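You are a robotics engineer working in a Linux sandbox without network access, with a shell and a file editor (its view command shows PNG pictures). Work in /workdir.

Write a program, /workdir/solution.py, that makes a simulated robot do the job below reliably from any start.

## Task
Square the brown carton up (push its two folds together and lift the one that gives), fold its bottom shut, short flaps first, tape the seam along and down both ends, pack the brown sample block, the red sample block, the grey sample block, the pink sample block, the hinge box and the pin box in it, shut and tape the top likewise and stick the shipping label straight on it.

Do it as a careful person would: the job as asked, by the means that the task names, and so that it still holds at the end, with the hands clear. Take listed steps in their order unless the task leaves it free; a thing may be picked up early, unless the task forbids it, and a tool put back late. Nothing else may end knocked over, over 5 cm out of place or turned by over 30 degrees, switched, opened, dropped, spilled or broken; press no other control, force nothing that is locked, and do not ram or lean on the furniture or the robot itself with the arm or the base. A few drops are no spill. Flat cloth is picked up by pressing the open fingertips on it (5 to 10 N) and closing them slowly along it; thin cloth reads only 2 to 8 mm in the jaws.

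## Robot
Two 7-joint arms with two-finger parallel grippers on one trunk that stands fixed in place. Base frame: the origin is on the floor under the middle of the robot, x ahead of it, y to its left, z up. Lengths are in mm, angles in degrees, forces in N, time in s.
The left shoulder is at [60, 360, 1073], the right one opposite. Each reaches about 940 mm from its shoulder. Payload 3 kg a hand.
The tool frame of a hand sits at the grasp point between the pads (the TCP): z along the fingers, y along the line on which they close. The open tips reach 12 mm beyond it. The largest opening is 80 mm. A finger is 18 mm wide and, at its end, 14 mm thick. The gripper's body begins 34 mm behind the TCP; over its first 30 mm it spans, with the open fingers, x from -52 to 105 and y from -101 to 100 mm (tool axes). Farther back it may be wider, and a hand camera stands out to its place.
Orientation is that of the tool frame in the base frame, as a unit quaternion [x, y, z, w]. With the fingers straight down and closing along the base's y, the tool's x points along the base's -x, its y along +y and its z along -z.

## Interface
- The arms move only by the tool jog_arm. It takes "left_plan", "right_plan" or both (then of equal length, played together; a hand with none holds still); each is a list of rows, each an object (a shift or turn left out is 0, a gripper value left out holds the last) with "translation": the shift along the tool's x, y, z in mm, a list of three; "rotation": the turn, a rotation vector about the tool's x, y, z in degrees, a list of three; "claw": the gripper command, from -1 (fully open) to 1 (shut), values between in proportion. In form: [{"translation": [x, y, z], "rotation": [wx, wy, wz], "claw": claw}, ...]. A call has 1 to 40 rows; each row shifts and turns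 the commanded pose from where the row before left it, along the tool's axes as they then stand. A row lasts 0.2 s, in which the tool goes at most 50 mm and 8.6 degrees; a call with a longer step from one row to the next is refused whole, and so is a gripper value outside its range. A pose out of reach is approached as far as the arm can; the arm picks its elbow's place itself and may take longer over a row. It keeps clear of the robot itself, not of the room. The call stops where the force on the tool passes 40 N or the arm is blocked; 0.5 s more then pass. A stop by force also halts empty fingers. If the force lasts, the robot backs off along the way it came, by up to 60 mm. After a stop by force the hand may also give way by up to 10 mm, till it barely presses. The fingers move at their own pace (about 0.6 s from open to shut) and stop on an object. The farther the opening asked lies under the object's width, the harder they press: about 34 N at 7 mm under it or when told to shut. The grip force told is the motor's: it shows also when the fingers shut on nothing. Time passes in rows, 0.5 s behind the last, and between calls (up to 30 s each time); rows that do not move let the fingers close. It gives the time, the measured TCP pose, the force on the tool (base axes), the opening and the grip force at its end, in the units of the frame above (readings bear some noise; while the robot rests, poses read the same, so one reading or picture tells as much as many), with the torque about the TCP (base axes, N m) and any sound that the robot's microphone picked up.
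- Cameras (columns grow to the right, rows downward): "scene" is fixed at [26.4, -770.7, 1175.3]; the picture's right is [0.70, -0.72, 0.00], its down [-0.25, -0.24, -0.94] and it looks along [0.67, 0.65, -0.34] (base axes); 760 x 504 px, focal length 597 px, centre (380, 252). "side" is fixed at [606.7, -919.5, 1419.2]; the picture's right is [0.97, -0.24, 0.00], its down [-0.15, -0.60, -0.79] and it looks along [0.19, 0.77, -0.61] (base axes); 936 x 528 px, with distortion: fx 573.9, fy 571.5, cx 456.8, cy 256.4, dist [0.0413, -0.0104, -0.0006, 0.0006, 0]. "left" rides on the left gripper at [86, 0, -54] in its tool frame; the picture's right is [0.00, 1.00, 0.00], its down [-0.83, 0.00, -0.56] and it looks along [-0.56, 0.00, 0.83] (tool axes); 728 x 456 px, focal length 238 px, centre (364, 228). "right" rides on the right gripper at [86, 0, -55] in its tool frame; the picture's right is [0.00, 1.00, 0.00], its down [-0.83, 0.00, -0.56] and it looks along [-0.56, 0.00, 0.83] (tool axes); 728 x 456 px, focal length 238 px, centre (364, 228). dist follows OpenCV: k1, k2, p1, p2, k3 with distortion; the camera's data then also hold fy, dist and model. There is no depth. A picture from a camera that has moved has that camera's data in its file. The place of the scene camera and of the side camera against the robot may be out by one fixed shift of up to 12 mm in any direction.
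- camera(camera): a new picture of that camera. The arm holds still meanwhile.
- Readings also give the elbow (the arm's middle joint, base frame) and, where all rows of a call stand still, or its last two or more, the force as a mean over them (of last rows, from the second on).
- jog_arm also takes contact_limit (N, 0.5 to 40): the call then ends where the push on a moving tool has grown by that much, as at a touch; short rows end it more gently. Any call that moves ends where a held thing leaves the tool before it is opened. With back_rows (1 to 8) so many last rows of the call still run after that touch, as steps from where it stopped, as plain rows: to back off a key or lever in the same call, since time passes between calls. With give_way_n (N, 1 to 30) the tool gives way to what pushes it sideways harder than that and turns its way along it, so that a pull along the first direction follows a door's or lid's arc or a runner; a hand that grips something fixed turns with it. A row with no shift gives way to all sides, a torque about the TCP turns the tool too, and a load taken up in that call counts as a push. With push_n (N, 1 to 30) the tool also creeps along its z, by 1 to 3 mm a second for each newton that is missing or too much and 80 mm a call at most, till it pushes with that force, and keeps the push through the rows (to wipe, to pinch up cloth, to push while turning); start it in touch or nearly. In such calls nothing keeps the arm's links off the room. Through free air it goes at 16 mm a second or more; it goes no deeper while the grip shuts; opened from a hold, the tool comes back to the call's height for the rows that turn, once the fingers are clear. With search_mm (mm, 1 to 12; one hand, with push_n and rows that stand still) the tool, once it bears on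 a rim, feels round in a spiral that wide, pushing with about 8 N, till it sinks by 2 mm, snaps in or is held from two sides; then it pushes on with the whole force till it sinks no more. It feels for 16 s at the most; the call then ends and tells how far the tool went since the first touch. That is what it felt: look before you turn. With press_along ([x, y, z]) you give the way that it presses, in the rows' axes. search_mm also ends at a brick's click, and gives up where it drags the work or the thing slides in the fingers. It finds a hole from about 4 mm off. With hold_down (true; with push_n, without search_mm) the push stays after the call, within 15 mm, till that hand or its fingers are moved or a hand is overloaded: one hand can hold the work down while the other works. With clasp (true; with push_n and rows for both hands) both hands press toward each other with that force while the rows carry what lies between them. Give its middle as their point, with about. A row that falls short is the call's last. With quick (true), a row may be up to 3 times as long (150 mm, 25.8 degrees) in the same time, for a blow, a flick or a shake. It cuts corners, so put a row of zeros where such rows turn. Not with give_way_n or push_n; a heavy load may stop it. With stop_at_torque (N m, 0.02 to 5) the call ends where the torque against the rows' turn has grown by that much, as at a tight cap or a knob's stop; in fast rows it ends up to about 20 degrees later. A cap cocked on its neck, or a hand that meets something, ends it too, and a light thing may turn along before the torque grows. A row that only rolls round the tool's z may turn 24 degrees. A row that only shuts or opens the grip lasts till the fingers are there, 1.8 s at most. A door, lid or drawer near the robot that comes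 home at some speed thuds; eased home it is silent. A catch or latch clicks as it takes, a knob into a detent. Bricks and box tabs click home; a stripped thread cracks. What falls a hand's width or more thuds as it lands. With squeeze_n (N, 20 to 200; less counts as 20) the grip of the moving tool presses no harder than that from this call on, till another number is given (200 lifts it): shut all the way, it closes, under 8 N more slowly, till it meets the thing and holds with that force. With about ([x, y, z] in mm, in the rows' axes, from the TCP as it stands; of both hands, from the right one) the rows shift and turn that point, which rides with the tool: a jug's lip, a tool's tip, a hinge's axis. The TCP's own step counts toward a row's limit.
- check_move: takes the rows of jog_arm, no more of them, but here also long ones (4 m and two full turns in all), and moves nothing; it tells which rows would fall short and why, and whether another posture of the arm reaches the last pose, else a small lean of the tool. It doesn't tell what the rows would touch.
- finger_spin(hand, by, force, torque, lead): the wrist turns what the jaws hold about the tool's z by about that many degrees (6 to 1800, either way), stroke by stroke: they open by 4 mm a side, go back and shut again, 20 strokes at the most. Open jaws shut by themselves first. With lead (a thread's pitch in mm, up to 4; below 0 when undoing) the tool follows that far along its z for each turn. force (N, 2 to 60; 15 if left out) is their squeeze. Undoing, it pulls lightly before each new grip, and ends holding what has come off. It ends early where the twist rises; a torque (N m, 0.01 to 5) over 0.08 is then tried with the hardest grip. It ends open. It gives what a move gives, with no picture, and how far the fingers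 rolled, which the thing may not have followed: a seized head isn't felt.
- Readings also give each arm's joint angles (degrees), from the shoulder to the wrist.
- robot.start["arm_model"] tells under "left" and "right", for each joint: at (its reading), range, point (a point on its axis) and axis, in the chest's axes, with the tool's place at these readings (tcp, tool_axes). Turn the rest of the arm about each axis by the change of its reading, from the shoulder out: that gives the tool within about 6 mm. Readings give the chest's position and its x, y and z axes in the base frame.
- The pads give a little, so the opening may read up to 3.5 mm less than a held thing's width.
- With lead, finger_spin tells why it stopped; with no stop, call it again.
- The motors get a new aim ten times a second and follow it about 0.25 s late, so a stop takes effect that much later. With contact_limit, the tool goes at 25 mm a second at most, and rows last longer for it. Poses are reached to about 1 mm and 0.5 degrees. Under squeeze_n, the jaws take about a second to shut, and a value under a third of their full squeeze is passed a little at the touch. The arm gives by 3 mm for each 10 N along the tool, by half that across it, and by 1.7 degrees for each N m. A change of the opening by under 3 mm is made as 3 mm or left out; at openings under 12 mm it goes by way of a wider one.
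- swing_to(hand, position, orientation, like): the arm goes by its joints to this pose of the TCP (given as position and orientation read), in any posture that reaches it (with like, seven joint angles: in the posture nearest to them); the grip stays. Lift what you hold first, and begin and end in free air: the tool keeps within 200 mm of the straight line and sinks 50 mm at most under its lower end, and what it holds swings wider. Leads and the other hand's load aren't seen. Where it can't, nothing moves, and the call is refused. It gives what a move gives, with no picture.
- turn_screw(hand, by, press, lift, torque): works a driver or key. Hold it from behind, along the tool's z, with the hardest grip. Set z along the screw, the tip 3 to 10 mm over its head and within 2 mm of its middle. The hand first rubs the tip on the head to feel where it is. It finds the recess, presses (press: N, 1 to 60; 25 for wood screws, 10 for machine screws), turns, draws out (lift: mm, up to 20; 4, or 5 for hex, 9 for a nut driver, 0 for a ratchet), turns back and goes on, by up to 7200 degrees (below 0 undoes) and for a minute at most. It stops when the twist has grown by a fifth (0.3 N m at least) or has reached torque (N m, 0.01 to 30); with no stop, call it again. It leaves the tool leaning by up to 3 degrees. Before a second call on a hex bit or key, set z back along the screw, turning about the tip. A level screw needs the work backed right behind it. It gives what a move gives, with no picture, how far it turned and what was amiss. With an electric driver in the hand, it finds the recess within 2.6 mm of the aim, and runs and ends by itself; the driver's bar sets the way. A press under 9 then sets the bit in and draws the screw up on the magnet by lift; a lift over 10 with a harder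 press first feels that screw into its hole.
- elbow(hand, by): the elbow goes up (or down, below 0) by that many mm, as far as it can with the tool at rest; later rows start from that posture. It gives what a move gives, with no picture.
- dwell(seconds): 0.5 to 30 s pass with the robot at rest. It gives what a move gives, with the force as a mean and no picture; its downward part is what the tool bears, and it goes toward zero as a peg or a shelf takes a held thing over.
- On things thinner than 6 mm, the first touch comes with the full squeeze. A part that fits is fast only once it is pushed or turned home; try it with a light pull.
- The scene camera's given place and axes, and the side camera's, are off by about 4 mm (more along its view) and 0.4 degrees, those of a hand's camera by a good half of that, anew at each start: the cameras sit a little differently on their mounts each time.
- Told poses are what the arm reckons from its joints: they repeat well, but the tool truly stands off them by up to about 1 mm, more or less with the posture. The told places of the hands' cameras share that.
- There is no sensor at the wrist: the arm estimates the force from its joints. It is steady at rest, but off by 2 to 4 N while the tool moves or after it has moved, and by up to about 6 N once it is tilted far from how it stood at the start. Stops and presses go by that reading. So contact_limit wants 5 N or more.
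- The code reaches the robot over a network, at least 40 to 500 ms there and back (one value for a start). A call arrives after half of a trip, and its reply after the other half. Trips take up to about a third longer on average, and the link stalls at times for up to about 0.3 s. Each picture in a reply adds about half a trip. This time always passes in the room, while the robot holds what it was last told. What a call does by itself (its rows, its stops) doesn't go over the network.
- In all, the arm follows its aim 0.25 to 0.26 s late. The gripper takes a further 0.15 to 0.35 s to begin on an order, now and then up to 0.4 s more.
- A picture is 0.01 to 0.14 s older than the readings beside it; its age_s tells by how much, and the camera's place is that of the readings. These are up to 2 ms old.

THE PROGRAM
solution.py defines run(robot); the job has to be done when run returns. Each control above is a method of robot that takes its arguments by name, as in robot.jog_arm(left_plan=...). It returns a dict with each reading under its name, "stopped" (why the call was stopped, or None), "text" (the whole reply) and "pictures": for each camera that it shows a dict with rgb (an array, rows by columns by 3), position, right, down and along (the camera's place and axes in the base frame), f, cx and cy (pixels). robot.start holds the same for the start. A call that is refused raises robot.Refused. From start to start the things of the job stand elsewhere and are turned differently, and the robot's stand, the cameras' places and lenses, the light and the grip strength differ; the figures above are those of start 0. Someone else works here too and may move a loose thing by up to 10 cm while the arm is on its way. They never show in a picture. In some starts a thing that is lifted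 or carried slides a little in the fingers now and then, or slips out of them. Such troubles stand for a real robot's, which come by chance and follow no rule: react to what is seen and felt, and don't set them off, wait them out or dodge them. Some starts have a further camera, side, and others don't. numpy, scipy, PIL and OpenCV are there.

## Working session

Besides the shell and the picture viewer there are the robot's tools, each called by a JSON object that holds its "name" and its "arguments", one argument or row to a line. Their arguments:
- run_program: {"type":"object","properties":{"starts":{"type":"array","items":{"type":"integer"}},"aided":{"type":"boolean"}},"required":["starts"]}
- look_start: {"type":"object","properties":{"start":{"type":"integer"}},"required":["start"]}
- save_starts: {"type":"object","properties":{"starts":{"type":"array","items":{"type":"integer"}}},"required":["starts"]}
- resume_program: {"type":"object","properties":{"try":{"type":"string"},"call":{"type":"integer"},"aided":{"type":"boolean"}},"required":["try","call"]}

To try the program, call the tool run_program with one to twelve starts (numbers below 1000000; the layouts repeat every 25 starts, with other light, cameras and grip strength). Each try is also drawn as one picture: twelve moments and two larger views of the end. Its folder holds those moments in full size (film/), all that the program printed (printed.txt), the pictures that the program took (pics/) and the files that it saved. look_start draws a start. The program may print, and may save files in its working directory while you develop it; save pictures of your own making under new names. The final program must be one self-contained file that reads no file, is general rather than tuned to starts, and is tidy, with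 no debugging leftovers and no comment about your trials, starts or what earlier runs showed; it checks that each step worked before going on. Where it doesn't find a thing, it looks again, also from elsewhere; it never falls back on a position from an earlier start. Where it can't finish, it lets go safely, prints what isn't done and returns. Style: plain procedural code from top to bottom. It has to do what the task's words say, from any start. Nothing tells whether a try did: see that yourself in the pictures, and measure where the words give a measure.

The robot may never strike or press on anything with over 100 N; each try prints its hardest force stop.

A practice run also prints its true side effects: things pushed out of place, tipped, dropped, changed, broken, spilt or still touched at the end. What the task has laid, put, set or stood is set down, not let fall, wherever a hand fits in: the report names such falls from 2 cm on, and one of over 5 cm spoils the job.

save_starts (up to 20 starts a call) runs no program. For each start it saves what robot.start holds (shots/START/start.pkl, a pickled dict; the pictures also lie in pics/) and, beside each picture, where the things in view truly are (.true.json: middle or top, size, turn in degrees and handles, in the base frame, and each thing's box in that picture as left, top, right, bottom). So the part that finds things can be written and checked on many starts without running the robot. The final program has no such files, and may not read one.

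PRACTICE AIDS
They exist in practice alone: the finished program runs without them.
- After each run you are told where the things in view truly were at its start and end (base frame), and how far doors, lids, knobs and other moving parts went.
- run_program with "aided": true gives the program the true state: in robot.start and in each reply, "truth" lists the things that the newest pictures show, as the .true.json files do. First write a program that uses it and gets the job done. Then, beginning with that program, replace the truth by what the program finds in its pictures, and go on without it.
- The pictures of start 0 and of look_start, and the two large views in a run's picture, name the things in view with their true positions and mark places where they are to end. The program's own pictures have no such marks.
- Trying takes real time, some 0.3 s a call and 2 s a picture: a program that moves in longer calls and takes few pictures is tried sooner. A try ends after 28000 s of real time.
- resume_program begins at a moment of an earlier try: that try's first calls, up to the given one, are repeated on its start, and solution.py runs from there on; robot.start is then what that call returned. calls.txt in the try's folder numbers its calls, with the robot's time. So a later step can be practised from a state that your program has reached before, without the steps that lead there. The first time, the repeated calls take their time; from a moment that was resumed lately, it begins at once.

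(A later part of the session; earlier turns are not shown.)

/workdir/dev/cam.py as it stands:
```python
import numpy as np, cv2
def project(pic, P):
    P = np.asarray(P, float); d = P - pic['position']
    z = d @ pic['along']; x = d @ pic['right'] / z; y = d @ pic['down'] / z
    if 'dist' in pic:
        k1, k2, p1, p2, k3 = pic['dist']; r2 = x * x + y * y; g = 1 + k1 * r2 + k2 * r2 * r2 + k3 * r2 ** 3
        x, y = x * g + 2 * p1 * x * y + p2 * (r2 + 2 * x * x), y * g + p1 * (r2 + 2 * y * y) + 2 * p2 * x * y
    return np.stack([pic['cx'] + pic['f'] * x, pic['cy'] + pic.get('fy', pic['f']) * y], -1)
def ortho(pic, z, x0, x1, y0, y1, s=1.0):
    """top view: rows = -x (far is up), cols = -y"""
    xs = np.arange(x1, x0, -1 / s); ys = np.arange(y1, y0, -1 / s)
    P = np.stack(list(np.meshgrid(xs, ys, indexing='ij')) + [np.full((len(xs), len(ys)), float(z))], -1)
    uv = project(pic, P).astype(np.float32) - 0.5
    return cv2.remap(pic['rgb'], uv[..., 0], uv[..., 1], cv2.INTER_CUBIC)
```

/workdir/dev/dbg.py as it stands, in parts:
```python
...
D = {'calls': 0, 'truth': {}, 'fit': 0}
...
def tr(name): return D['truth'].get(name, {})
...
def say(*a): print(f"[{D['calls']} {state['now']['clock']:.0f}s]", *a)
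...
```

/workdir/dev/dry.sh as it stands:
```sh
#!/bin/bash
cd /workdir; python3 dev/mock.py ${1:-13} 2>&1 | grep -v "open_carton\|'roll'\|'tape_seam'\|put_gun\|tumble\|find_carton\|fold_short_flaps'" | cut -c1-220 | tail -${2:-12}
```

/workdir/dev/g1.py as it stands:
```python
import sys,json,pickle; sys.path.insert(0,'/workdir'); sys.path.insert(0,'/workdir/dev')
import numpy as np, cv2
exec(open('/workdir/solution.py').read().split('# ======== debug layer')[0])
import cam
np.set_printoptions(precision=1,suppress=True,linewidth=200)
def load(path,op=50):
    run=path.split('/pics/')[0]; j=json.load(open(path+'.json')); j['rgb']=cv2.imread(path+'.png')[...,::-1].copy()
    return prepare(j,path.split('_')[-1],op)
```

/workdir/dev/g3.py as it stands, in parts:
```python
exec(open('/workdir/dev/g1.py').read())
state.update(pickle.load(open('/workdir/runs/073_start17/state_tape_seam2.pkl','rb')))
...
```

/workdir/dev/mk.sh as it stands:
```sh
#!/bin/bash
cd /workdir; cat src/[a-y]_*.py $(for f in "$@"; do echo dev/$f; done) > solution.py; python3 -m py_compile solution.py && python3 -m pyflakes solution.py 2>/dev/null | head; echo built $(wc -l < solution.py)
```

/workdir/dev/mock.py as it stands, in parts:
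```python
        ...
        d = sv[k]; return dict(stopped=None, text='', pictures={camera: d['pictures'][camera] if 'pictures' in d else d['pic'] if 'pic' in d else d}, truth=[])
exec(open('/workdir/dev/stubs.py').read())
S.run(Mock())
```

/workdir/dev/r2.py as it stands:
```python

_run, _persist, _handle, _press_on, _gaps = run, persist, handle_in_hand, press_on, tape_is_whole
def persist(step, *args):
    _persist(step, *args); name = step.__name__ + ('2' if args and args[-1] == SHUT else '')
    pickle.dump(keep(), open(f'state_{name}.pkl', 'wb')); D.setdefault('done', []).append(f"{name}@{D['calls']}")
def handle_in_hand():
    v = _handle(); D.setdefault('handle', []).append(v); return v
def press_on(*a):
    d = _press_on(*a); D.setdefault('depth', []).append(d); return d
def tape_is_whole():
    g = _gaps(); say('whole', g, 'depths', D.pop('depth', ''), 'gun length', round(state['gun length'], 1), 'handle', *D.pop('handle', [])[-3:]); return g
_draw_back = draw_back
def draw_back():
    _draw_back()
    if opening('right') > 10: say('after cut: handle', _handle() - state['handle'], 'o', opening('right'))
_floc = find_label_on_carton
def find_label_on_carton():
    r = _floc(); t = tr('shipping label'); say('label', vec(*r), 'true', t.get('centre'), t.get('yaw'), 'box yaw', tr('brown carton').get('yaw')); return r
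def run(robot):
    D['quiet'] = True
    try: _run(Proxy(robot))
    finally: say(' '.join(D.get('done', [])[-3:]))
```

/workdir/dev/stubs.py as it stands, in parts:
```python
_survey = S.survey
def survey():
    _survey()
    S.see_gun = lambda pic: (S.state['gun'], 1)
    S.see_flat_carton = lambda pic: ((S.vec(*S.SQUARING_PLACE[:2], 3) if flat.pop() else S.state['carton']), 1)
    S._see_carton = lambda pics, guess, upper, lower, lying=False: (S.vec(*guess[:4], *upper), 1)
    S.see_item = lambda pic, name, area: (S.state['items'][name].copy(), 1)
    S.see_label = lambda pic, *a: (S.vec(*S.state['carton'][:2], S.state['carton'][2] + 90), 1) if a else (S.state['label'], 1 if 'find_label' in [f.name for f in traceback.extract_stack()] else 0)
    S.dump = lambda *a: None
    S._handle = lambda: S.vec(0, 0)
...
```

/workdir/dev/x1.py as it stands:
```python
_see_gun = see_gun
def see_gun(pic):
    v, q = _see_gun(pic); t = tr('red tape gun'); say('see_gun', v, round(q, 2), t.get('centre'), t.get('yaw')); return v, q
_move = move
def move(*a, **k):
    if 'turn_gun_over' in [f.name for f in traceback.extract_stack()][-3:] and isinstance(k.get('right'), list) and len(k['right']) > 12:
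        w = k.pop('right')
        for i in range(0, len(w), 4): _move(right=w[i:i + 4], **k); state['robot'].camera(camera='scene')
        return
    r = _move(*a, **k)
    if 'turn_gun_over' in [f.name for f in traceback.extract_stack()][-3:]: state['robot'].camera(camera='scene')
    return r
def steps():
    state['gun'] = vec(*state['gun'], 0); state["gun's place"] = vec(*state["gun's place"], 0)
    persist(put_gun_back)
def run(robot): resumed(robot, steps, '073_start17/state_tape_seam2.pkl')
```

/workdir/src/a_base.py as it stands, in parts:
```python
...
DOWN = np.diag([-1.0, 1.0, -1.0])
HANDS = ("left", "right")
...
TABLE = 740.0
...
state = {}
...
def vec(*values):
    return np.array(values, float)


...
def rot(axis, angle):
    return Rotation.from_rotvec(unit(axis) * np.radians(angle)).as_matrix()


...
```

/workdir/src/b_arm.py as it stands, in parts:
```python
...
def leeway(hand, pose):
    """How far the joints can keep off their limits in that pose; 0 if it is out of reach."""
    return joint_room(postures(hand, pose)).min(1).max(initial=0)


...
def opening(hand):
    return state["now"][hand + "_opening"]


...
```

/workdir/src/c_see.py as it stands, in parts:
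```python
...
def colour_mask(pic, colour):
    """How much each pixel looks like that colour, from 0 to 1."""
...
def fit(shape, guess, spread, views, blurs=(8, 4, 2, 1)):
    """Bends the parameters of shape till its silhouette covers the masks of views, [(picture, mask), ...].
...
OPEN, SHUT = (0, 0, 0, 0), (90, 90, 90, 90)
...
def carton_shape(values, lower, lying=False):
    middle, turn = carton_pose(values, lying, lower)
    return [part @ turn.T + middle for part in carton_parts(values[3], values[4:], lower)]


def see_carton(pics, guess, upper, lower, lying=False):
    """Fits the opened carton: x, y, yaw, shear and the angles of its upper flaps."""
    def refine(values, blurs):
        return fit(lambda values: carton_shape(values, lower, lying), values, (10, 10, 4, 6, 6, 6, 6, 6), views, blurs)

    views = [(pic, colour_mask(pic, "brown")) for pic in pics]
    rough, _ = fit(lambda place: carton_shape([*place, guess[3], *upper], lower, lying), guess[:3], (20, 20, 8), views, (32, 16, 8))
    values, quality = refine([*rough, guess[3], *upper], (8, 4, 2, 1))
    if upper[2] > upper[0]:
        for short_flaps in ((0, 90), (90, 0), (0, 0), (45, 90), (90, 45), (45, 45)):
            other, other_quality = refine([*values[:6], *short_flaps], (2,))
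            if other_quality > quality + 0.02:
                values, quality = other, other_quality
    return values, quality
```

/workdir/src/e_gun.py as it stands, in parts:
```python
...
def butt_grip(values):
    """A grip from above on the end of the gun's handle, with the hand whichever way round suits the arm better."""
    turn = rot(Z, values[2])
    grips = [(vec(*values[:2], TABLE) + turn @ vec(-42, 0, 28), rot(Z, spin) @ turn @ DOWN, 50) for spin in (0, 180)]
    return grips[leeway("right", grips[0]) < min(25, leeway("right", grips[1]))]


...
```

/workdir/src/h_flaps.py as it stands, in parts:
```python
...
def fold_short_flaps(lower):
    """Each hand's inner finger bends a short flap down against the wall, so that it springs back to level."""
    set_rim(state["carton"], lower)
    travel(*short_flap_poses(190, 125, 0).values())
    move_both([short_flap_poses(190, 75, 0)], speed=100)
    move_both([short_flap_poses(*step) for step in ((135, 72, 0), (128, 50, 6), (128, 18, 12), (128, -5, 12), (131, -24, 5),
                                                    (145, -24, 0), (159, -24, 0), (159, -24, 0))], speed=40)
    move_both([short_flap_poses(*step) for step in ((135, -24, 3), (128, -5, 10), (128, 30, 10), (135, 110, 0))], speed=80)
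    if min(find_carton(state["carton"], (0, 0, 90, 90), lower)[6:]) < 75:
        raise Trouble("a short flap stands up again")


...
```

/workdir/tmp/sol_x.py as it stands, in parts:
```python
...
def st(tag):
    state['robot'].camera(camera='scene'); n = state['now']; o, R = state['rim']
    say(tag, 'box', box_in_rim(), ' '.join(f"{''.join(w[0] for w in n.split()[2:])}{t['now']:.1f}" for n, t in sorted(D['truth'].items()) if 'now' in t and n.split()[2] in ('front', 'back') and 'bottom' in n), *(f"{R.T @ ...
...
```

```bash
cd /workdir && python3 - <<'E'
p='src/e_gun.py'; s=open(p).read()
s=s.replace('''    grips = [(vec(*values[:2], TABLE) + turn @ vec(-42, 0, 28), rot(Z, spin) @ turn @ DOWN, 50) for spin in (0, 180)]
    return grips[leeway("right", grips[0]) < min(25, leeway("right", grips[1]))]
''','''    grips = [(vec(*values[:2], TABLE) + turn @ vec(-42, 0, 28), rot(Z, spin) @ turn @ DOWN) for spin in (0, 180)]
    return max(grips, key=lambda hold: min(leeway("right", hold), 25))
''')
open(p,'w').write(s)
p='dev/stubs.py'; s=open(p).read()
s=s.replace("S.see_gun = lambda pic: (S.state['gun'], 1)","S.see_gun = lambda pic: (S.state['gun'], 1)\n    if os.environ.get('BACK'): S.state['gun'][3] = 1").replace("_survey = S.survey","import os\n_survey = S.survey")
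open(p,'w').write(s)
E
bash dev/mk.sh dbg.py r2.py && BACK=1 bash dev/dry.sh 13 30 | grep -v "_item\|^\[" ; bash dev/mk.sh dbg.py x1.py
```

```text
built 1793
   WARN ('stand_carton', 1135) right limit [  65.  -98. -109. -163.   19.  209.   16.] at [ 509. -417.  881.]
   WARN ('stand_carton', 1136) right limit [  75.  -97. -114. -157.   -1.  210.   32.] at [ 550. -404.  874.]
   WARN ('stand_carton', 1137) right limit [  82.  -89. -105. -154.    0.  211.   44.] at [ 585. -404.  928.]
   WARN ('stand_carton', 1138) right limit [  83.  -82. -100. -155.    8.  211.   48.] at [ 586. -401.  947.]
   WARN ('draw_back', 1375) right limit [-59.  92. 117. -89. 125. 213.  10.] at [ 732. -315. 1192.]
   WARN ('carry_gun_off', 810) right limit [-57.  85. 106. -78. 145. 210.  -8.] at [ 763. -331. 1172.]
   WARN ('carry_gun_off', 810) right jump [-41.  99. 111. -46. 117. 206. -70.] -> [-51.  74.  75. -76.  82. 178.   2.] at [ 897. -455.  990.]
The carton is packed, taped and labelled.
built 1787
```

{"name": "resume_program", "arguments": {
  "try": "073_start17",
  "call": 457,
  "aided": true
}}

```text
start 17: the program ran to its end; ended at 973 s after 43 calls; force stops 0; side effects: none; picture: runs/076_start17/film.png
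truly, at the start (base frame, mm): brown carton middle [721.0, -156.0, 742.0], turned -99.0 degrees; sample block middle [654.0, 56.0, 751.0], turned -95.0 degrees; brown carton inside top [677.0, -149.0, 828.0], turned -99.0 degrees; sample block middle [614.0, 287.0, 751.0], turned -131.0 degrees; sample block middle [771.0, 45.0, 751.0], turned 140.0 degrees; sample block middle [676.0, 171.0, 751.0], turned -158.0 degrees; hinge box middle [781.0, 240.0, 756.0], turned 17.0 degrees; pin box middle [765.0, 149.0, 756.0], turned -95.0 degrees; shipping label middle [898.0, 123.0, 815.0], turned -83.0 degrees; brown carton left bottom flap middle [638.0, -106.0, 749.0], turned to 0.0 degrees (shut 90.0, open 0.0); brown carton front bottom flap middle [628.0, -140.0, 742.0], turned to 0.0 degrees (shut 90.0, open 0.0); brown carton left wall middle [726.0, -121.0, 749.0], turned to 2.0 degrees (shut 90.0, open 0.0); brown carton back bottom flap middle [600.0, -308.0, 752.0], turned to 0.0 degrees (shut 90.0, open 0.0); brown carton back wall middle [693.0, -324.0, 752.0], turned to 178.0 degrees (shut 90.0, open 0.0); brown carton right bottom flap middle [598.0, -343.0, 745.0], turned to -0.0 degrees (shut 90.0, open 0.0); brown carton left top flap middle [815.0, -136.0, 749.0], turned to 0.0 degrees (shut 90.0, open 0.0)
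truly, at the end (base frame, mm): brown carton middle [748.0, -194.0, 792.0], turned -39.0 degrees; shipping label middle [898.0, 123.0, 815.0], turned -83.0 degrees; red tape gun middle [737.0, -594.0, 769.0], turned 0.0 degrees; brown carton left top flap middle [635.0, -213.0, 838.0], turned to 91.3 degrees (shut 90.0, open 0.0); brown carton front top flap middle [721.0, -227.0, 843.0], turned to 90.3 degrees (shut 90.0, open 0.0); brown carton back wall middle [644.0, -333.0, 792.0], turned to 92.3 degrees (shut 90.0, open 0.0); brown carton left wall middle [601.0, -187.0, 792.0], turned to 87.7 degrees (shut 90.0, open 0.0); brown carton right top flap middle [756.0, -314.0, 839.0], turned to 90.6 degrees (shut 90.0, open 0.0); brown carton back top flap middle [671.0, -299.0, 843.0], turned to 90.2 degrees (shut 90.0, open 0.0); brown carton right wall middle [790.0, -340.0, 792.0], turned to 87.7 degrees (shut 90.0, open 0.0); label feeder middle [923.0, 127.0, 777.0], turned -83.0 degrees
truly, parts that move: brown carton left bottom flap turns from 90 (shut) to 0 (open) degrees: 0 at the start, 0 to 0 on the way, 0 at the end; brown carton front bottom flap turns from 90 (shut) to 0 (open) degrees: 0 at the start, 0 to 0 on the way, 0 at the end; brown carton left wall turns from 90 (shut) to 0 (open) degrees: 2 at the start, 2 to 87.7 on the way, 87.7 at the end; brown carton back bottom flap turns from 90 (shut) to 0 (open) degrees: 0 at the start, 0 to 0 on the way, 0 at the end; brown carton back wall turns from 90 (shut) to 0 (open) degrees: 178 at the start, 92.3 to 178 on the way, 92.3 at the end; brown carton right bottom flap turns from 90 (shut) to 0 (open) degrees: -0 at the start, -0 to -0 on the way, -0 at the end; brown carton left top flap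 turns from 90 (shut) to 0 (open) degrees: 0 at the start, 0 to 91.3 on the way, 91.3 at the end; brown carton right top flap turns from 90 (shut) to 0 (open) degrees: 90.6 at the start, 90.6 to 90.6 on the way, 90.6 at the end
[2 916s] see_gun [ 671.7 -733.    16.6    1. ] 0.93 [767.0, -719.0, 767.0] 19.0
[4 918s] see_gun [ 670.9 -732.4   18.3    1. ] 0.93 [767.0, -719.0, 767.0] 19.0
[6 919s] see_gun [ 671.1 -731.2   18.3    1. ] 0.9 [767.0, -720.0, 767.0] 19.0
[30 957s] see_gun [ 629.  -684.4   -0.8    0. ] 1.0 [724.0, -666.0, 769.0] -1.0
[43 972s] see_gun [ 642.4 -614.4    0.2    0. ] 0.99 [737.0, -594.0, 769.0] 0.0
```

```bash
cd /workdir && bash dev/mk.sh >/dev/null && cat > dev/f2.py <<'E'
exec(open('/workdir/dev/g1.py').read())
import glob
def reprep(p,h,st):
    logs=np.log(cv2.GaussianBlur(p['rgb'].astype(np.float32),(0,0),0.6)+4)-st[h,'grey']
    return dict(p,red=logs[...,0]-logs[...,1],blue=logs[...,2]-logs[...,1],light=logs.mean(-1))
for f in sorted(glob.glob('/workdir/runs/0[67]*/carton*.pkl')):
    d=pickle.load(open(f,'rb'))
    if tuple(d['upper'])!=(0,0,90,90) or len(d['pics'])<2: continue
    pics=[reprep(p,h,d['state']) for p,h in zip(d['pics'],HANDS)]; lower=d['lower']; views=[(p,colour_mask(p,'brown')) for p in pics]
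    def refine(values,blurs): return fit(lambda v: carton_shape(v,lower),values,(10,10,4,6,6,6,6,6),views,blurs)
    v,q=refine([*d['v'][:6],90,90],(4,2,1)); o=[]
    for sf in ((0,90),(45,90),(90,45),(45,45)):
        w,r=refine([*v[:6],*sf],(2,)); o.append(f"{w[6]:.0f},{w[7]:.0f}:{r-q:+.3f}")
    e='top' if lower==SHUT else 'bottom'
    print(f[14:-4],[d['truth'].get(f'brown carton {s} {e} flap',{}).get('now') for s in ('left','right')],d['v'][6:],'|',v[6:],round(float(q),2),*o)
E
python3 dev/f2.py
```

```text
062_start1/carton147 [90.8, 92.0] [90. 90.] | [93.4 83.7] 0.82 2,94:-0.038 52,90:+0.013 91,52:+0.003 48,52:+0.008
062_start13/carton083 [91.7, 92.2] [ 90.  100.6] | [90.  95.6] 0.86 0,95:-0.103 51,92:-0.000 90,47:-0.042 53,43:-0.034
062_start5/carton077 [90.7, 91.8] [90. 90.] | [94.8 93.6] 0.79 -1,92:-0.104 57,91:-0.018 91,58:-0.011 56,58:+0.004
069_start1/carton160 [91.2, 92.4] [95.6 90. ] | [95.7 90. ] 0.78 3,90:-0.005 50,86:+0.011 96,52:+0.009 51,52:+0.006
069_start13/carton077 [91.6, 92.2] [93.5 96.3] | [94.1 93. ] 0.87 3,94:-0.097 49,92:+0.000 96,59:-0.018 45,59:-0.016
069_start5/carton077 [91.1, 91.7] [90.  85.7] | [90. 90.] 0.77 -1,86:-0.086 51,88:+0.006 95,58:+0.000 54,58:+0.002
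070_start1/carton143 [90.4, 91.6] [84.9 91.2] | [84.7 87.4] 0.8 2,89:-0.032 51,75:+0.008 92,53:-0.006 48,53:+0.007
070_start13/carton080 [91.9, 92.3] [49.7 84. ] | [90.7 90. ] 0.84 8,90:-0.032 50,88:+0.018 94,59:+0.003 49,59:+0.019
070_start13/carton084 [91.9, 92.3] [94.  90.5] | [92.7 93. ] 0.85 2,90:-0.085 49,89:+0.021 94,59:+0.006 49,59:+0.021
070_start13/carton091 [96.4, 96.7] [90.  93.9] | [92.7 92.2] 0.84 5,89:-0.053 53,92:+0.011 90,59:+0.007 57,59:+0.014
070_start5/carton080 [91.0, 91.6] [90.  90.8] | [90. 90.] 0.77 -1,91:-0.085 54,90:+0.027 90,58:+0.002 48,58:+0.010
073_start13/carton080 [91.5, 92.3] [93.  95.7] | [91.2 95. ] 0.84 11,91:-0.032 49,92:+0.020 91,59:+0.004 49,59:+0.017
073_start17/carton080 [91.1, 91.8] [54.2 92.4] | [98.3 93.6] 0.82 7,92:-0.025 53,93:+0.021 95,42:-0.028 41,43:-0.020
073_start17/carton084 [91.1, 91.8] [56.6 95. ] | [96. 90.] 0.82 14,92:+0.007 74,93:+0.006 100,48:-0.016 42,45:-0.014
073_start17/carton091 [95.3, 96.0] [97.7 90. ] | [96.3 93.1] 0.82 6,91:-0.025 71,90:+0.000 91,42:-0.029 47,43:-0.021
073_start17/carton379 [91.5, 90.9] [90.  95.7] | [90.  86.1] 0.88 30,99:-0.046 46,100:-0.022 99,45:-0.033 50,57:-0.035
073_start20/carton080 [91.9, 91.6] [49.1 93. ] | [96.7 99.3] 0.86 -0,99:-0.117 53,95:+0.002 94,47:-0.040 50,47:-0.022
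073_start20/carton084 [91.9, 91.6] [94.8 98.1] | [ 95.1 100.1] 0.84 4,96:-0.052 58,97:+0.008 93,44:-0.036 48,50:-0.020
073_start20/carton091 [96.5, 96.3] [90.  98.6] | [ 89.5 104. ] 0.85 1,93:-0.100 53,93:-0.000 91,46:-0.029 50,48:-0.029
073_start20/carton337 [91.5, 91.1] [ 90.  104.4] | [90.  99.8] 0.87 14,101:-0.043 49,106:+0.006 91,59:-0.001 49,59:-0.004
```

```bash
cd /workdir && sed -i 's/for short_flaps in ((0, 90), (90, 0), (0, 0), (45, 90), (90, 45), (45, 45)):/for short_flaps in ((0, 90), (90, 0), (0, 0)):/' src/c_see.py && sed -i 's/if min(find_carton(state\["carton"\], (0, 0, 90, 90), lower)\[6:\]) < 75:/if min(find_carton(state["carton"], (0, 0, 90, 90), lower)[6:]) < 60:/' src/h_flaps.py && python3 - <<'E'
p='/workdir/dev/r2.py'; s=open(p).read()
s=s.replace("    if opening('right') > 10: say('after cut: handle', _handle() - state['handle'], 'o', opening('right'))\n","")
s=s.replace("say('whole', g, 'depths', D.pop('depth', ''), 'gun length', round(state['gun length'], 1), 'handle', *D.pop('handle', [])[-3:]); return g","say('whole', g, D.pop('depth', ''), round(state['gun length'], 1)); return g")
s=s.replace("say('label', vec(*r), 'true', t.get('centre'), t.get('yaw'), 'box yaw', tr('brown carton').get('yaw')); return r","D['label'] = vec(*r); return r")
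s=s.replace("finally: say(' '.join(D.get('done', [])[-3:]))","finally: say(' '.join(D.get('done', [])[-2:]), 'label', D.get('label'), 'thuds', state['heard'].count('thud'), [l.split()[0] + l.split()[2] for l in open('trace.txt') if 'thud' in l])")
s=s.replace("'thuds', state['heard'].count('thud'), ","'thuds', ")
open(p,'w').write(s)
E
bash dev/mk.sh dbg.py r2.py && bash dev/dry.sh 3 3
```

```text
built 1792
pack_items: the left arm can't reach [845. 218. 990.]
Stopped, because it went wrong four times. Not done: pack it, carry it to the taping place, fold the top's short flaps, fold the top's long flaps, tape the top, carry it to the labelling place, take the label, lay it on 
[345 631s] park_gun@188 turn_carton_over@214 label None thuds []
```

{"name": "run_program", "arguments": {
  "starts": [0,1,3,4,6,8],
  "aided": true
}}

```text
start 0: the program ran to its end; ended at 1319 s after 584 calls; force stops 2, the hardest at 40 N; side effects: none; picture: runs/077_start0/film.png
truly, at the start (base frame, mm): brown carton middle [735.0, -205.0, 742.0], turned -90.0 degrees; sample block middle [581.0, -36.0, 751.0], turned -87.0 degrees; brown carton inside top [690.0, -205.0, 828.0], turned -90.0 degrees; sample block middle [782.0, 197.0, 751.0], turned -50.0 degrees; sample block middle [752.0, 51.0, 751.0], turned 7.0 degrees; sample block middle [659.0, 73.0, 751.0], turned -170.0 degrees; hinge box middle [765.0, -37.0, 756.0], turned 125.0 degrees; pin box middle [587.0, 161.0, 756.0], turned -83.0 degrees; shipping label middle [865.0, 25.0, 815.0], turned -90.0 degrees; brown carton left bottom flap middle [645.0, -170.0, 749.0], turned to 0.0 degrees (shut 90.0, open 0.0); brown carton front bottom flap middle [641.0, -205.0, 742.0], turned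 to 0.0 degrees (shut 90.0, open 0.0); brown carton back bottom flap middle [641.0, -375.0, 752.0], turned to 0.0 degrees (shut 90.0, open 0.0); brown carton right bottom flap middle [645.0, -410.0, 745.0], turned to -0.0 degrees (shut 90.0, open 0.0); brown carton left wall middle [735.0, -170.0, 749.0], turned to 2.0 degrees (shut 90.0, open 0.0); brown carton back wall middle [735.0, -375.0, 752.0], turned to 178.0 degrees (shut 90.0, open 0.0); label feeder middle [891.0, 25.0, 777.0], turned -90.0 degrees
truly, at the end (base frame, mm): brown carton middle [696.0, -262.0, 792.0], turned -55.0 degrees; sample block middle [660.0, -293.0, 754.0], turned 35.0 degrees; brown carton inside top [625.0, -312.0, 748.0], turned -55.0 degrees; sample block middle [592.0, -340.0, 754.0], turned -145.0 degrees; sample block middle [662.0, -292.0, 776.0], turned 35.0 degrees; sample block middle [592.0, -340.0, 776.0], turned -145.0 degrees; hinge box middle [660.0, -293.0, 803.0], turned -145.0 degrees; pin box middle [592.0, -340.0, 803.0], turned -145.0 degrees; shipping label middle [595.0, -346.0, 845.0], turned -145.0 degrees; red tape gun middle [729.0, -627.0, 769.0], turned 10.0 degrees; brown carton left top flap middle [583.0, -250.0, 838.0], turned to 91.6 degrees (shut 90.0, open 0.0); brown carton right wall middle [697.0, -415.0, 792.0], turned to 87.7 degrees (shut 90.0, open 0.0); brown carton right top flap middle [671.0, -380.0, 837.0], turned to 92.3 degrees (shut 90.0, open 0.0); brown carton left wall middle [557.0, -215.0, 792.0], turned to 87.7 degrees (shut 90.0, open 0.0); brown carton front top flap middle [661.0, -287.0, 843.0], turned to 90.2 degrees (shut 90.0, open 0.0); brown carton right bottom flap middle [671.0, -380.0, 745.0], turned to 89.7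 degrees (shut 90.0, open 0.0)
truly, parts that move: brown carton left bottom flap turns from 90 (shut) to 0 (open) degrees: 0 at the start, 0 to 171.4 on the way, 89.7 at the end; brown carton front bottom flap turns from 90 (shut) to 0 (open) degrees: 0 at the start, 0 to 90.3 on the way, 90 at the end; brown carton back bottom flap turns from 90 (shut) to 0 (open) degrees: 0 at the start, -2.8 to 90.4 on the way, 90 at the end; brown carton right bottom flap turns from 90 (shut) to 0 (open) degrees: -0 at the start, -0.1 to 172 on the way, 89.7 at the end; brown carton left wall turns from 90 (shut) to 0 (open) degrees: 2 at the start, 2 to 93.8 on the way, 87.7 at the end; brown carton back wall turns from 90 (shut) to 0 (open) degrees: 178 at the start, 86.2 to 178 on the way, 92.3 at the end; brown carton right wall turns from 90 (shut) to 0 (open) degrees: 2 at the start, 2 to 93.8 on the way, 87.7 at the end; brown carton back top flap turns from 90 (shut) to 0 (open) degrees: 0 at the start, 0 to 90.3 on the way, 90.3 at the end
[210 467s] whole True [0, 0, 0, 6, 0] 173.0
[475 1062s] whole True [0, 2, 0, 6, 0] 173.2
press_label: stopped in row 28 (right hand): the force on the tool passed its limit at 40 N (the readings are from after the stop); the commanded pose is now the measured one
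press_label: stopped in row 20 (right hand): the force on the tool passed its limit at 40 N (the readings are from after the stop); the commanded pose is now the measured one
The carton is packed, taped and labelled.
[584 1319s] press_label@547 put_gun_back@584 label [-43.5  -6.5   1.4] thuds ['270bring_item', '467carry_gun_off']

start 1: the program ran to its end; ended at 1327 s after 663 calls; force stops 0; side effects: none; picture: runs/077_start1/film.png
truly, at the start (base frame, mm): brown carton middle [727.0, -328.0, 742.0], turned -88.0 degrees; sample block middle [571.0, -135.0, 751.0], turned -106.0 degrees; brown carton inside top [682.0, -329.0, 828.0], turned -88.0 degrees; sample block middle [770.0, -91.0, 751.0], turned -147.0 degrees; sample block middle [658.0, -111.0, 751.0], turned -88.0 degrees; sample block middle [627.0, 151.0, 751.0], turned -64.0 degrees; hinge box middle [778.0, 61.0, 756.0], turned -68.0 degrees; pin box middle [634.0, -6.0, 756.0], turned -92.0 degrees; shipping label middle [891.0, -122.0, 815.0], turned -64.0 degrees; brown carton left bottom flap middle [635.0, -296.0, 749.0], turned to 0.0 degrees (shut 90.0, open 0.0); brown carton front bottom flap middle [633.0, -331.0, 742.0], turned to 0.0 degrees (shut 90.0, open 0.0); brown carton back bottom flap middle [639.0, -501.0, 752.0], turned to 0.0 degrees (shut 90.0, open 0.0); brown carton left wall middle [725.0, -292.0, 749.0], turned to 2.0 degrees (shut 90.0, open 0.0); brown carton right bottom flap middle [644.0, -536.0, 745.0], turned to -0.0 degrees (shut 90.0, open 0.0)
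truly, at the end (base frame, mm): brown carton middle [699.0, -271.0, 792.0], turned -55.0 degrees; sample block middle [664.0, -298.0, 754.0], turned -145.0 degrees; brown carton inside top [628.0, -320.0, 748.0], turned -55.0 degrees; sample block middle [594.0, -348.0, 755.0], turned 35.0 degrees; sample block middle [665.0, -297.0, 776.0], turned -145.0 degrees; sample block middle [594.0, -347.0, 777.0], turned -145.0 degrees; hinge box middle [664.0, -297.0, 803.0], turned 35.0 degrees; pin box middle [594.0, -346.0, 804.0], turned 35.0 degrees; shipping label middle [660.0, -295.0, 845.0], turned 34.0 degrees; red tape gun middle [752.0, -695.0, 769.0], turned 18.0 degrees; brown carton left top flap middle [586.0, -257.0, 839.0], turned to 90.8 degrees (shut 90.0, open 0.0); brown carton left wall middle [560.0, -223.0, 792.0], turned to 87.7 degrees (shut 90.0, open 0.0); brown carton front top flap middle [663.0, -295.0, 843.0], turned to 90.3 degrees (shut 90.0, open 0.0); brown carton back top flap middle [596.0, -350.0, 843.0], turned to 90.2 degrees (shut 90.0, open 0.0); brown carton right wall middle [699.0, -423.0, 792.0], turned to 87.7 degrees (shut 90.0, open 0.0); brown carton left bottom flap middle [586.0, -257.0, 745.0], turned to 89.7 degrees (shut 90.0, open 0.0)
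truly, parts that move: brown carton left bottom flap turns from 90 (shut) to 0 (open) degrees: 0 at the start, -0.3 to 172 on the way, 89.7 at the end; brown carton front bottom flap turns from 90 (shut) to 0 (open) degrees: 0 at the start, 0 to 90.3 on the way, 90 at the end; brown carton back bottom flap turns from 90 (shut) to 0 (open) degrees: 0 at the start, -2.8 to 90.3 on the way, 90.2 at the end; brown carton left wall turns from 90 (shut) to 0 (open) degrees: 2 at the start, 2 to 95.7 on the way, 87.7 at the end; brown carton right bottom flap turns from 90 (shut) to 0 (open) degrees: -0 at the start, -0.7 to 172 on the way, 89.7 at the end; brown carton back wall turns from 90 (shut) to 0 (open) degrees: 178 at the start, 84.3 to 178 on the way, 92.3 at the end; brown carton right wall turns from 90 (shut) to 0 (open) degrees: 2 at the start, 2 to 95.7 on the way, 87.7 at the end; brown carton back top flap turns from 90 (shut) to 0 (open) degrees: 0 at the start, 0 to 90.3 on the way, 90.2 at the end
[220 430s] whole True [0, 0, 0, 4, 0] 170.9
pack_items: the grey sample block could not be picked up
[609 1215s] whole True [0, 2, 0, 6, 0] 171.8
lay_label: left hand out of reach, approached as far as the arm can: row 6 (row 6: the arm would meet the other arm; short by 21.0 mm and 3.0 degrees)
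The carton is packed, taped and labelled.
[663 1326s] press_label@661 put_gun_back@663 label [41.5  7.3 -0.1] thuds ['472bring_item']

start 3: the program ran to its end; ended at 842 s after 486 calls; force stops 0; side effects: none; picture: runs/077_start3/film.png
truly, at the start (base frame, mm): brown carton middle [646.0, -241.0, 742.0], turned -88.0 degrees; sample block middle [588.0, -49.0, 751.0], turned 135.0 degrees; brown carton inside top [601.0, -242.0, 828.0], turned -88.0 degrees; sample block middle [599.0, 64.0, 751.0], turned -178.0 degrees; sample block middle [676.0, -16.0, 751.0], turned -92.0 degrees; sample block middle [706.0, 227.0, 751.0], turned -18.0 degrees; hinge box middle [763.0, 37.0, 756.0], turned -74.0 degrees; pin box middle [858.0, 188.0, 756.0], turned -88.0 degrees; shipping label middle [855.0, 0.0, 815.0], turned -100.0 degrees; brown carton left wall middle [645.0, -206.0, 749.0], turned to 2.0 degrees (shut 90.0, open 0.0); brown carton left bottom flap middle [555.0, -208.0, 749.0], turned to 0.0 degrees (shut 90.0, open 0.0); brown carton front bottom flap middle [552.0, -243.0, 742.0], turned to 0.0 degrees (shut 90.0, open 0.0); brown carton back wall middle [651.0, -410.0, 752.0], turned to 178.0 degrees (shut 90.0, open 0.0); brown carton back bottom flap middle [557.0, -413.0, 752.0], turned to 0.0 degrees (shut 90.0, open 0.0); brown carton left top flap middle [735.0, -203.0, 749.0], turned to 0.0 degrees (shut 90.0, open 0.0); brown carton front top flap middle [739.0, -238.0, 742.0], turned to 0.0 degrees (shut 90.0, open 0.0)
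truly, at the end (base frame, mm): brown carton middle [646.0, -241.0, 742.0], turned -88.0 degrees; sample block middle [596.0, 150.0, 751.0], turned 0.0 degrees; brown carton inside top [601.0, -242.0, 828.0], turned -88.0 degrees; sample block middle [599.0, 64.0, 751.0], turned -178.0 degrees; sample block middle [586.0, -44.0, 751.0], turned -92.0 degrees; sample block middle [706.0, 227.0, 751.0], turned -18.0 degrees; hinge box middle [763.0, 37.0, 756.0], turned -74.0 degrees; pin box middle [858.0, 188.0, 756.0], turned -88.0 degrees; shipping label middle [855.0, 0.0, 815.0], turned -100.0 degrees; brown carton back wall middle [651.0, -410.0, 752.0], turned to 178.0 degrees (shut 90.0, open 0.0); brown carton back top flap middle [745.0, -408.0, 752.0], turned to 0.0 degrees (shut 90.0, open 0.0); brown carton right wall middle [652.0, -446.0, 745.0], turned to 2.0 degrees (shut 90.0, open 0.0); brown carton right top flap middle [742.0, -443.0, 745.0], turned to -0.0 degrees (shut 90.0, open 0.0); brown carton front top flap middle [739.0, -238.0, 742.0], turned to 0.0 degrees (shut 90.0, open 0.0); brown carton left wall middle [645.0, -206.0, 749.0], turned to 2.0 degrees (shut 90.0, open 0.0); brown carton left top flap middle [735.0, -203.0, 749.0], turned to 0.0 degrees (shut 90.0, open 0.0)
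truly, parts that move: brown carton left wall turns from 90 (shut) to 0 (open) degrees: 2 at the start, 2 to 2 on the way, 2 at the end; brown carton left bottom flap turns from 90 (shut) to 0 (open) degrees: 0 at the start, 0 to 0 on the way, 0 at the end; brown carton front bottom flap turns from 90 (shut) to 0 (open) degrees: 0 at the start, 0 to 0 on the way, 0 at the end; brown carton back wall turns from 90 (shut) to 0 (open) degrees: 178 at the start, 178 to 178 on the way, 178 at the end; brown carton back bottom flap turns from 90 (shut) to 0 (open) degrees: 0 at the start, 0 to 0 on the way, 0 at the end; brown carton left top flap turns from 90 (shut) to 0 (open) degrees: 0 at the start, 0 to 0 on the way, 0 at the end; brown carton front top flap turns from 90 (shut) to 0 (open) degrees: 0 at the start, 0 to 0 on the way, 0 at the end; brown carton right wall turns from 90 (shut) to 0 (open) degrees: 2 at the start, 2 to 2 on the way, 2 at the end
clear_carton_area: the table could not be cleared for the carton
clear_carton_area: the table could not be cleared for the carton
clear_carton_area: the table could not be cleared for the carton
clear_carton_area: the table could not be cleared for the carton
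Stopped, because it went wrong four times. Not done: clear the carton's place, lay the tape gun aside, open the carton, stand it on end, square it up, fold the bottom's short flaps, fold the bottom's long flaps, tape the bottom, lay the tape gun aside again, turn the carton over, pack it, carry it to the taping place, fold the top's short flaps, fold the top's long flaps, tape the top, carry it to the labelling place, take the label, lay it on the carton, press it down, put the tape gun back.
[486 842s] survey@9 label None thuds []

start 4: the program ran to its end; ended at 1050 s after 563 calls; force stops 2, the hardest at 40 N; side effects: none; picture: runs/077_start4/film.png
truly, at the start (base frame, mm): brown carton middle [735.0, -205.0, 742.0], turned -90.0 degrees; sample block middle [601.0, -5.0, 751.0], turned -87.0 degrees; brown carton inside top [690.0, -205.0, 828.0], turned -90.0 degrees; sample block middle [601.0, 100.0, 751.0], turned -92.0 degrees; sample block middle [681.0, -5.0, 751.0], turned -93.0 degrees; sample block middle [681.0, 100.0, 751.0], turned -88.0 degrees; hinge box middle [761.0, -5.0, 756.0], turned -88.0 degrees; pin box middle [730.0, 184.0, 756.0], turned 19.0 degrees; shipping label middle [865.0, 25.0, 815.0], turned -90.0 degrees; brown carton back bottom flap middle [641.0, -375.0, 752.0], turned to 0.0 degrees (shut 90.0, open 0.0); brown carton right bottom flap middle [645.0, -410.0, 745.0], turned to -0.0 degrees (shut 90.0, open 0.0); brown carton front bottom flap middle [641.0, -205.0, 742.0], turned to 0.0 degrees (shut 90.0, open 0.0); brown carton back wall middle [735.0, -375.0, 752.0], turned to 178.0 degrees (shut 90.0, open 0.0); brown carton left bottom flap middle [645.0, -170.0, 749.0], turned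 to 0.0 degrees (shut 90.0, open 0.0); brown carton right wall middle [735.0, -411.0, 745.0], turned to 2.0 degrees (shut 90.0, open 0.0); brown carton left wall middle [735.0, -170.0, 749.0], turned to 2.0 degrees (shut 90.0, open 0.0)
truly, at the end (base frame, mm): brown carton middle [695.0, -263.0, 792.0], turned -54.0 degrees; sample block middle [662.0, -290.0, 754.0], turned 36.0 degrees; brown carton inside top [625.0, -315.0, 748.0], turned -54.0 degrees; sample block middle [591.0, -343.0, 754.0], turned 36.0 degrees; sample block middle [661.0, -291.0, 776.0], turned 36.0 degrees; sample block middle [590.0, -344.0, 776.0], turned -143.0 degrees; hinge box middle [661.0, -290.0, 803.0], turned -144.0 degrees; pin box middle [591.0, -342.0, 803.0], turned -143.0 degrees; shipping label middle [595.0, -344.0, 845.0], turned -144.0 degrees; red tape gun middle [728.0, -629.0, 769.0], turned 10.0 degrees; brown carton left top flap middle [582.0, -253.0, 839.0], turned to 90.4 degrees (shut 90.0, open 0.0); brown carton right wall middle [699.0, -416.0, 792.0], turned to 87.7 degrees (shut 90.0, open 0.0); brown carton right top flap middle [672.0, -382.0, 839.0], turned to 90.6 degrees (shut 90.0, open 0.0); brown carton front top flap middle [660.0, -289.0, 843.0], turned to 90.2 degrees (shut 90.0, open 0.0); brown carton left wall middle [555.0, -219.0, 792.0], turned to 87.7 degrees (shut 90.0, open 0.0); brown carton right bottom flap middle [672.0, -382.0, 745.0], turned to 89.7 degrees (shut 90.0, open 0.0)
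truly, parts that move: brown carton back bottom flap turns from 90 (shut) to 0 (open) degrees: 0 at the start, -2.6 to 90.3 on the way, 90 at the end; brown carton right bottom flap turns from 90 (shut) to 0 (open) degrees: -0 at the start, -0.1 to 172 on the way, 89.7 at the end; brown carton front bottom flap turns from 90 (shut) to 0 (open) degrees: 0 at the start, 0 to 90.3 on the way, 90 at the end; brown carton back wall turns from 90 (shut) to 0 (open) degrees: 178 at the start, 85.4 to 178 on the way, 92.3 at the end; brown carton left bottom flap turns from 90 (shut) to 0 (open) degrees: 0 at the start, 0 to 172 on the way, 89.7 at the end; brown carton right wall turns from 90 (shut) to 0 (open) degrees: 2 at the start, 2 to 94.6 on the way, 87.7 at the end; brown carton left wall turns from 90 (shut) to 0 (open) degrees: 2 at the start, 2 to 94.6 on the way, 87.7 at the end; brown carton back top flap turns from 90 (shut) to 0 (open) degrees: 0 at the start, 0 to 90.3 on the way, 90.2 at the end
clear_carton_area: stopped in row 4 (left hand): the force on the tool passed its limit at 40 N (the readings are from after the stop); the commanded pose is now the measured one
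clear_carton_area: stopped in row 4 (left hand): the force on the tool passed its limit at 40 N (the readings are from after the stop); the commanded pose is now the measured one
[248 450s] whole True [0, 2, 0, 6, 0] 170.9
[517 953s] whole True [0, 0, 0, 6, 0] 170.9
The carton is packed, taped and labelled.
[563 1050s] press_label@561 put_gun_back@563 label [-40.6   0.1   0.7] thuds []

start 6: the program ran to its end; ended at 981 s after 483 calls; force stops 0; side effects: none; picture: runs/077_start6/film.png
truly, at the start (base frame, mm): brown carton middle [709.0, -138.0, 742.0], turned -91.0 degrees; sample block middle [591.0, 50.0, 751.0], turned 172.0 degrees; brown carton inside top [665.0, -137.0, 828.0], turned -91.0 degrees; sample block middle [595.0, 133.0, 751.0], turned 22.0 degrees; sample block middle [685.0, 45.0, 751.0], turned -105.0 degrees; sample block middle [683.0, 146.0, 751.0], turned -80.0 degrees; hinge box middle [776.0, 91.0, 756.0], turned -72.0 degrees; pin box middle [764.0, 193.0, 756.0], turned 126.0 degrees; shipping label middle [869.0, 68.0, 815.0], turned -99.0 degrees; brown carton back bottom flap middle [611.0, -305.0, 752.0], turned to 0.0 degrees (shut 90.0, open 0.0); brown carton front bottom flap middle [615.0, -135.0, 742.0], turned to 0.0 degrees (shut 90.0, open 0.0); brown carton left bottom flap middle [620.0, -100.0, 749.0], turned to 0.0 degrees (shut 90.0, open 0.0); brown carton right bottom flap middle [614.0, -341.0, 745.0], turned to -0.0 degrees (shut 90.0, open 0.0); brown carton back wall middle [705.0, -307.0, 752.0], turned to 178.0 degrees (shut 90.0, open 0.0); brown carton left wall middle [710.0, -103.0, 749.0], turned to 2.0 degrees (shut 90.0, open 0.0); brown carton right wall middle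 [704.0, -343.0, 745.0], turned to 2.0 degrees (shut 90.0, open 0.0)
truly, at the end (base frame, mm): brown carton middle [693.0, -263.0, 792.0], turned -54.0 degrees; brown carton inside top [622.0, -313.0, 748.0], turned -54.0 degrees; sample block middle [659.0, -289.0, 776.0], turned 36.0 degrees; sample block middle [589.0, -339.0, 776.0], turned 35.0 degrees; hinge box middle [657.0, -289.0, 803.0], turned 36.0 degrees; pin box middle [588.0, -340.0, 803.0], turned 36.0 degrees; shipping label middle [596.0, -345.0, 845.0], turned -145.0 degrees; red tape gun middle [751.0, -548.0, 769.0], turned 22.0 degrees; brown carton right wall middle [695.0, -415.0, 792.0], turned to 87.7 degrees (shut 90.0, open 0.0); brown carton right top flap middle [669.0, -381.0, 838.0], turned to 91.0 degrees (shut 90.0, open 0.0); brown carton left top flap middle [580.0, -251.0, 838.0], turned to 91.0 degrees (shut 90.0, open 0.0); brown carton right bottom flap middle [669.0, -381.0, 745.0], turned to 89.7 degrees (shut 90.0, open 0.0); brown carton back top flap middle [591.0, -344.0, 843.0], turned to 90.3 degrees (shut 90.0, open 0.0); brown carton front top flap middle [658.0, -288.0, 843.0], turned to 90.2 degrees (shut 90.0, open 0.0); brown carton left wall middle [553.0, -217.0, 792.0], turned to 87.7 degrees (shut 90.0, open 0.0); brown carton back wall middle [556.0, -369.0, 792.0], turned to 92.3 degrees (shut 90.0, open 0.0)
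truly, parts that move: brown carton back bottom flap turns from 90 (shut) to 0 (open) degrees: 0 at the start, -2.6 to 90.3 on the way, 90 at the end; brown carton front bottom flap turns from 90 (shut) to 0 (open) degrees: 0 at the start, 0 to 90.3 on the way, 90 at the end; brown carton left bottom flap turns from 90 (shut) to 0 (open) degrees: 0 at the start, 0 to 172 on the way, 89.7 at the end; brown carton right bottom flap turns from 90 (shut) to 0 (open) degrees: -0 at the start, -0 to 172 on the way, 89.7 at the end; brown carton back wall turns from 90 (shut) to 0 (open) degrees: 178 at the start, 85.4 to 178 on the way, 92.3 at the end; brown carton left wall turns from 90 (shut) to 0 (open) degrees: 2 at the start, 2 to 94.6 on the way, 87.7 at the end; brown carton right wall turns from 90 (shut) to 0 (open) degrees: 2 at the start, 2 to 94.6 on the way, 87.7 at the end; brown carton right top flap turns from 90 (shut) to 0 (open) degrees: -0 at the start, -0.3 to 172 on the way, 91 at the end
[157 337s] whole True [0, 0, 0, 2, 0] 170.4
[437 882s] whole True [0, 0, 0, 4, 0] 171.2
The carton is packed, taped and labelled.
[483 981s] press_label@481 put_gun_back@483 label [-38.6  -3.8   0.8] thuds []

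start 8: the program ran to its end; ended at 656 s after 344 calls; force stops 0; side effects: none; picture: runs/077_start8/film.png
truly, at the start (base frame, mm): brown carton middle [727.0, -297.0, 742.0], turned -92.0 degrees; sample block middle [598.0, -53.0, 751.0], turned -88.0 degrees; brown carton inside top [682.0, -295.0, 828.0], turned -92.0 degrees; sample block middle [674.0, 201.0, 751.0], turned -114.0 degrees; sample block middle [701.0, -95.0, 751.0], turned -61.0 degrees; sample block middle [842.0, 110.0, 751.0], turned 63.0 degrees; hinge box middle [798.0, -74.0, 756.0], turned 89.0 degrees; pin box middle [680.0, 74.0, 756.0], turned -77.0 degrees; shipping label middle [895.0, -65.0, 815.0], turned -109.0 degrees; brown carton front bottom flap middle [633.0, -293.0, 742.0], turned to 0.0 degrees (shut 90.0, open 0.0); brown carton left bottom flap middle [638.0, -258.0, 749.0], turned to 0.0 degrees (shut 90.0, open 0.0); brown carton back bottom flap middle [626.0, -463.0, 752.0], turned to 0.0 degrees (shut 90.0, open 0.0); brown carton right bottom flap middle [629.0, -498.0, 745.0], turned to -0.0 degrees (shut 90.0, open 0.0); brown carton left wall middle [728.0, -262.0, 749.0], turned to 2.0 degrees (shut 90.0, open 0.0); brown carton back wall middle [720.0, -466.0, 752.0], turned to 178.0 degrees (shut 90.0, open 0.0); brown carton left top flap middle [818.0, -265.0, 749.0], turned to 0.0 degrees (shut 90.0, open 0.0)
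truly, at the end (base frame, mm): brown carton middle [695.0, -173.0, 792.0], turned -90.0 degrees; sample block middle [651.0, -174.0, 755.0], turned 179.0 degrees; brown carton inside top [608.0, -173.0, 748.0], turned -90.0 degrees; sample block middle [566.0, -175.0, 755.0], turned 180.0 degrees; sample block middle [651.0, -175.0, 777.0], turned 180.0 degrees; sample block middle [826.0, 120.0, 751.0], turned 62.0 degrees; hinge box middle [794.0, 34.0, 756.0], turned 88.0 degrees; pin box middle [680.0, 74.0, 756.0], turned -77.0 degrees; shipping label middle [895.0, -65.0, 815.0], turned -109.0 degrees; brown carton left top flap middle [608.0, -54.0, 882.0], turned to -0.2 degrees (shut 90.0, open 0.0); brown carton right top flap middle [609.0, -298.0, 882.0], turned to 0.4 degrees (shut 90.0, open 0.0); brown carton left wall middle [608.0, -54.0, 792.0], turned to 87.8 degrees (shut 90.0, open 0.0); brown carton front top flap middle [695.0, -173.0, 886.0], turned to 0.7 degrees (shut 90.0, open 0.0); brown carton right wall middle [608.0, -298.0, 792.0], turned to 87.8 degrees (shut 90.0, open 0.0); brown carton back top flap middle [522.0, -179.0, 886.0], turned to 1.2 degrees (shut 90.0, open 0.0); brown carton left bottom flap middle [610.0, -97.0, 746.0], turned to 90.0 degrees (shut 90.0, open 0.0)
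truly, parts that move: brown carton front bottom flap turns from 90 (shut) to 0 (open) degrees: 0 at the start, 0 to 90.3 on the way, 90.2 at the end; brown carton left bottom flap turns from 90 (shut) to 0 (open) degrees: 0 at the start, -0.2 to 172 on the way, 90 at the end; brown carton back bottom flap turns from 90 (shut) to 0 (open) degrees: 0 at the start, -3 to 90.3 on the way, 90.2 at the end; brown carton right bottom flap turns from 90 (shut) to 0 (open) degrees: -0 at the start, -0.1 to 172 on the way, 90 at the end; brown carton left wall turns from 90 (shut) to 0 (open) degrees: 2 at the start, 2 to 94.2 on the way, 87.8 at the end; brown carton back wall turns from 90 (shut) to 0 (open) degrees: 178 at the start, 85.8 to 178 on the way, 92.2 at the end; brown carton left top flap turns from 90 (shut) to 0 (open) degrees: 0 at the start, -0.2 to 0 on the way, -0.2 at the end; brown carton back top flap turns from 90 (shut) to 0 (open) degrees: 0 at the start, 0 to 1.2 on the way, 1.2 at the end
[220 440s] whole True [0, 0, 0, 2, 0] 173.0
pack_items: the left arm can't reach [818. 106. 990.]
pack_items: the left arm can't reach [818. 106. 990.]
pack_items: the left arm can't reach [818. 106. 990.]
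pack_items: the left arm can't reach [818. 106. 990.]
Stopped, because it went wrong four times. Not done: pack it, carry it to the taping place, fold the top's short flaps, fold the top's long flaps, tape the top, carry it to the labelling place, take the label, lay it on the carton, press it down, put the tape gun back.
[344 656s] park_gun@222 turn_carton_over@248 label None thuds []
```

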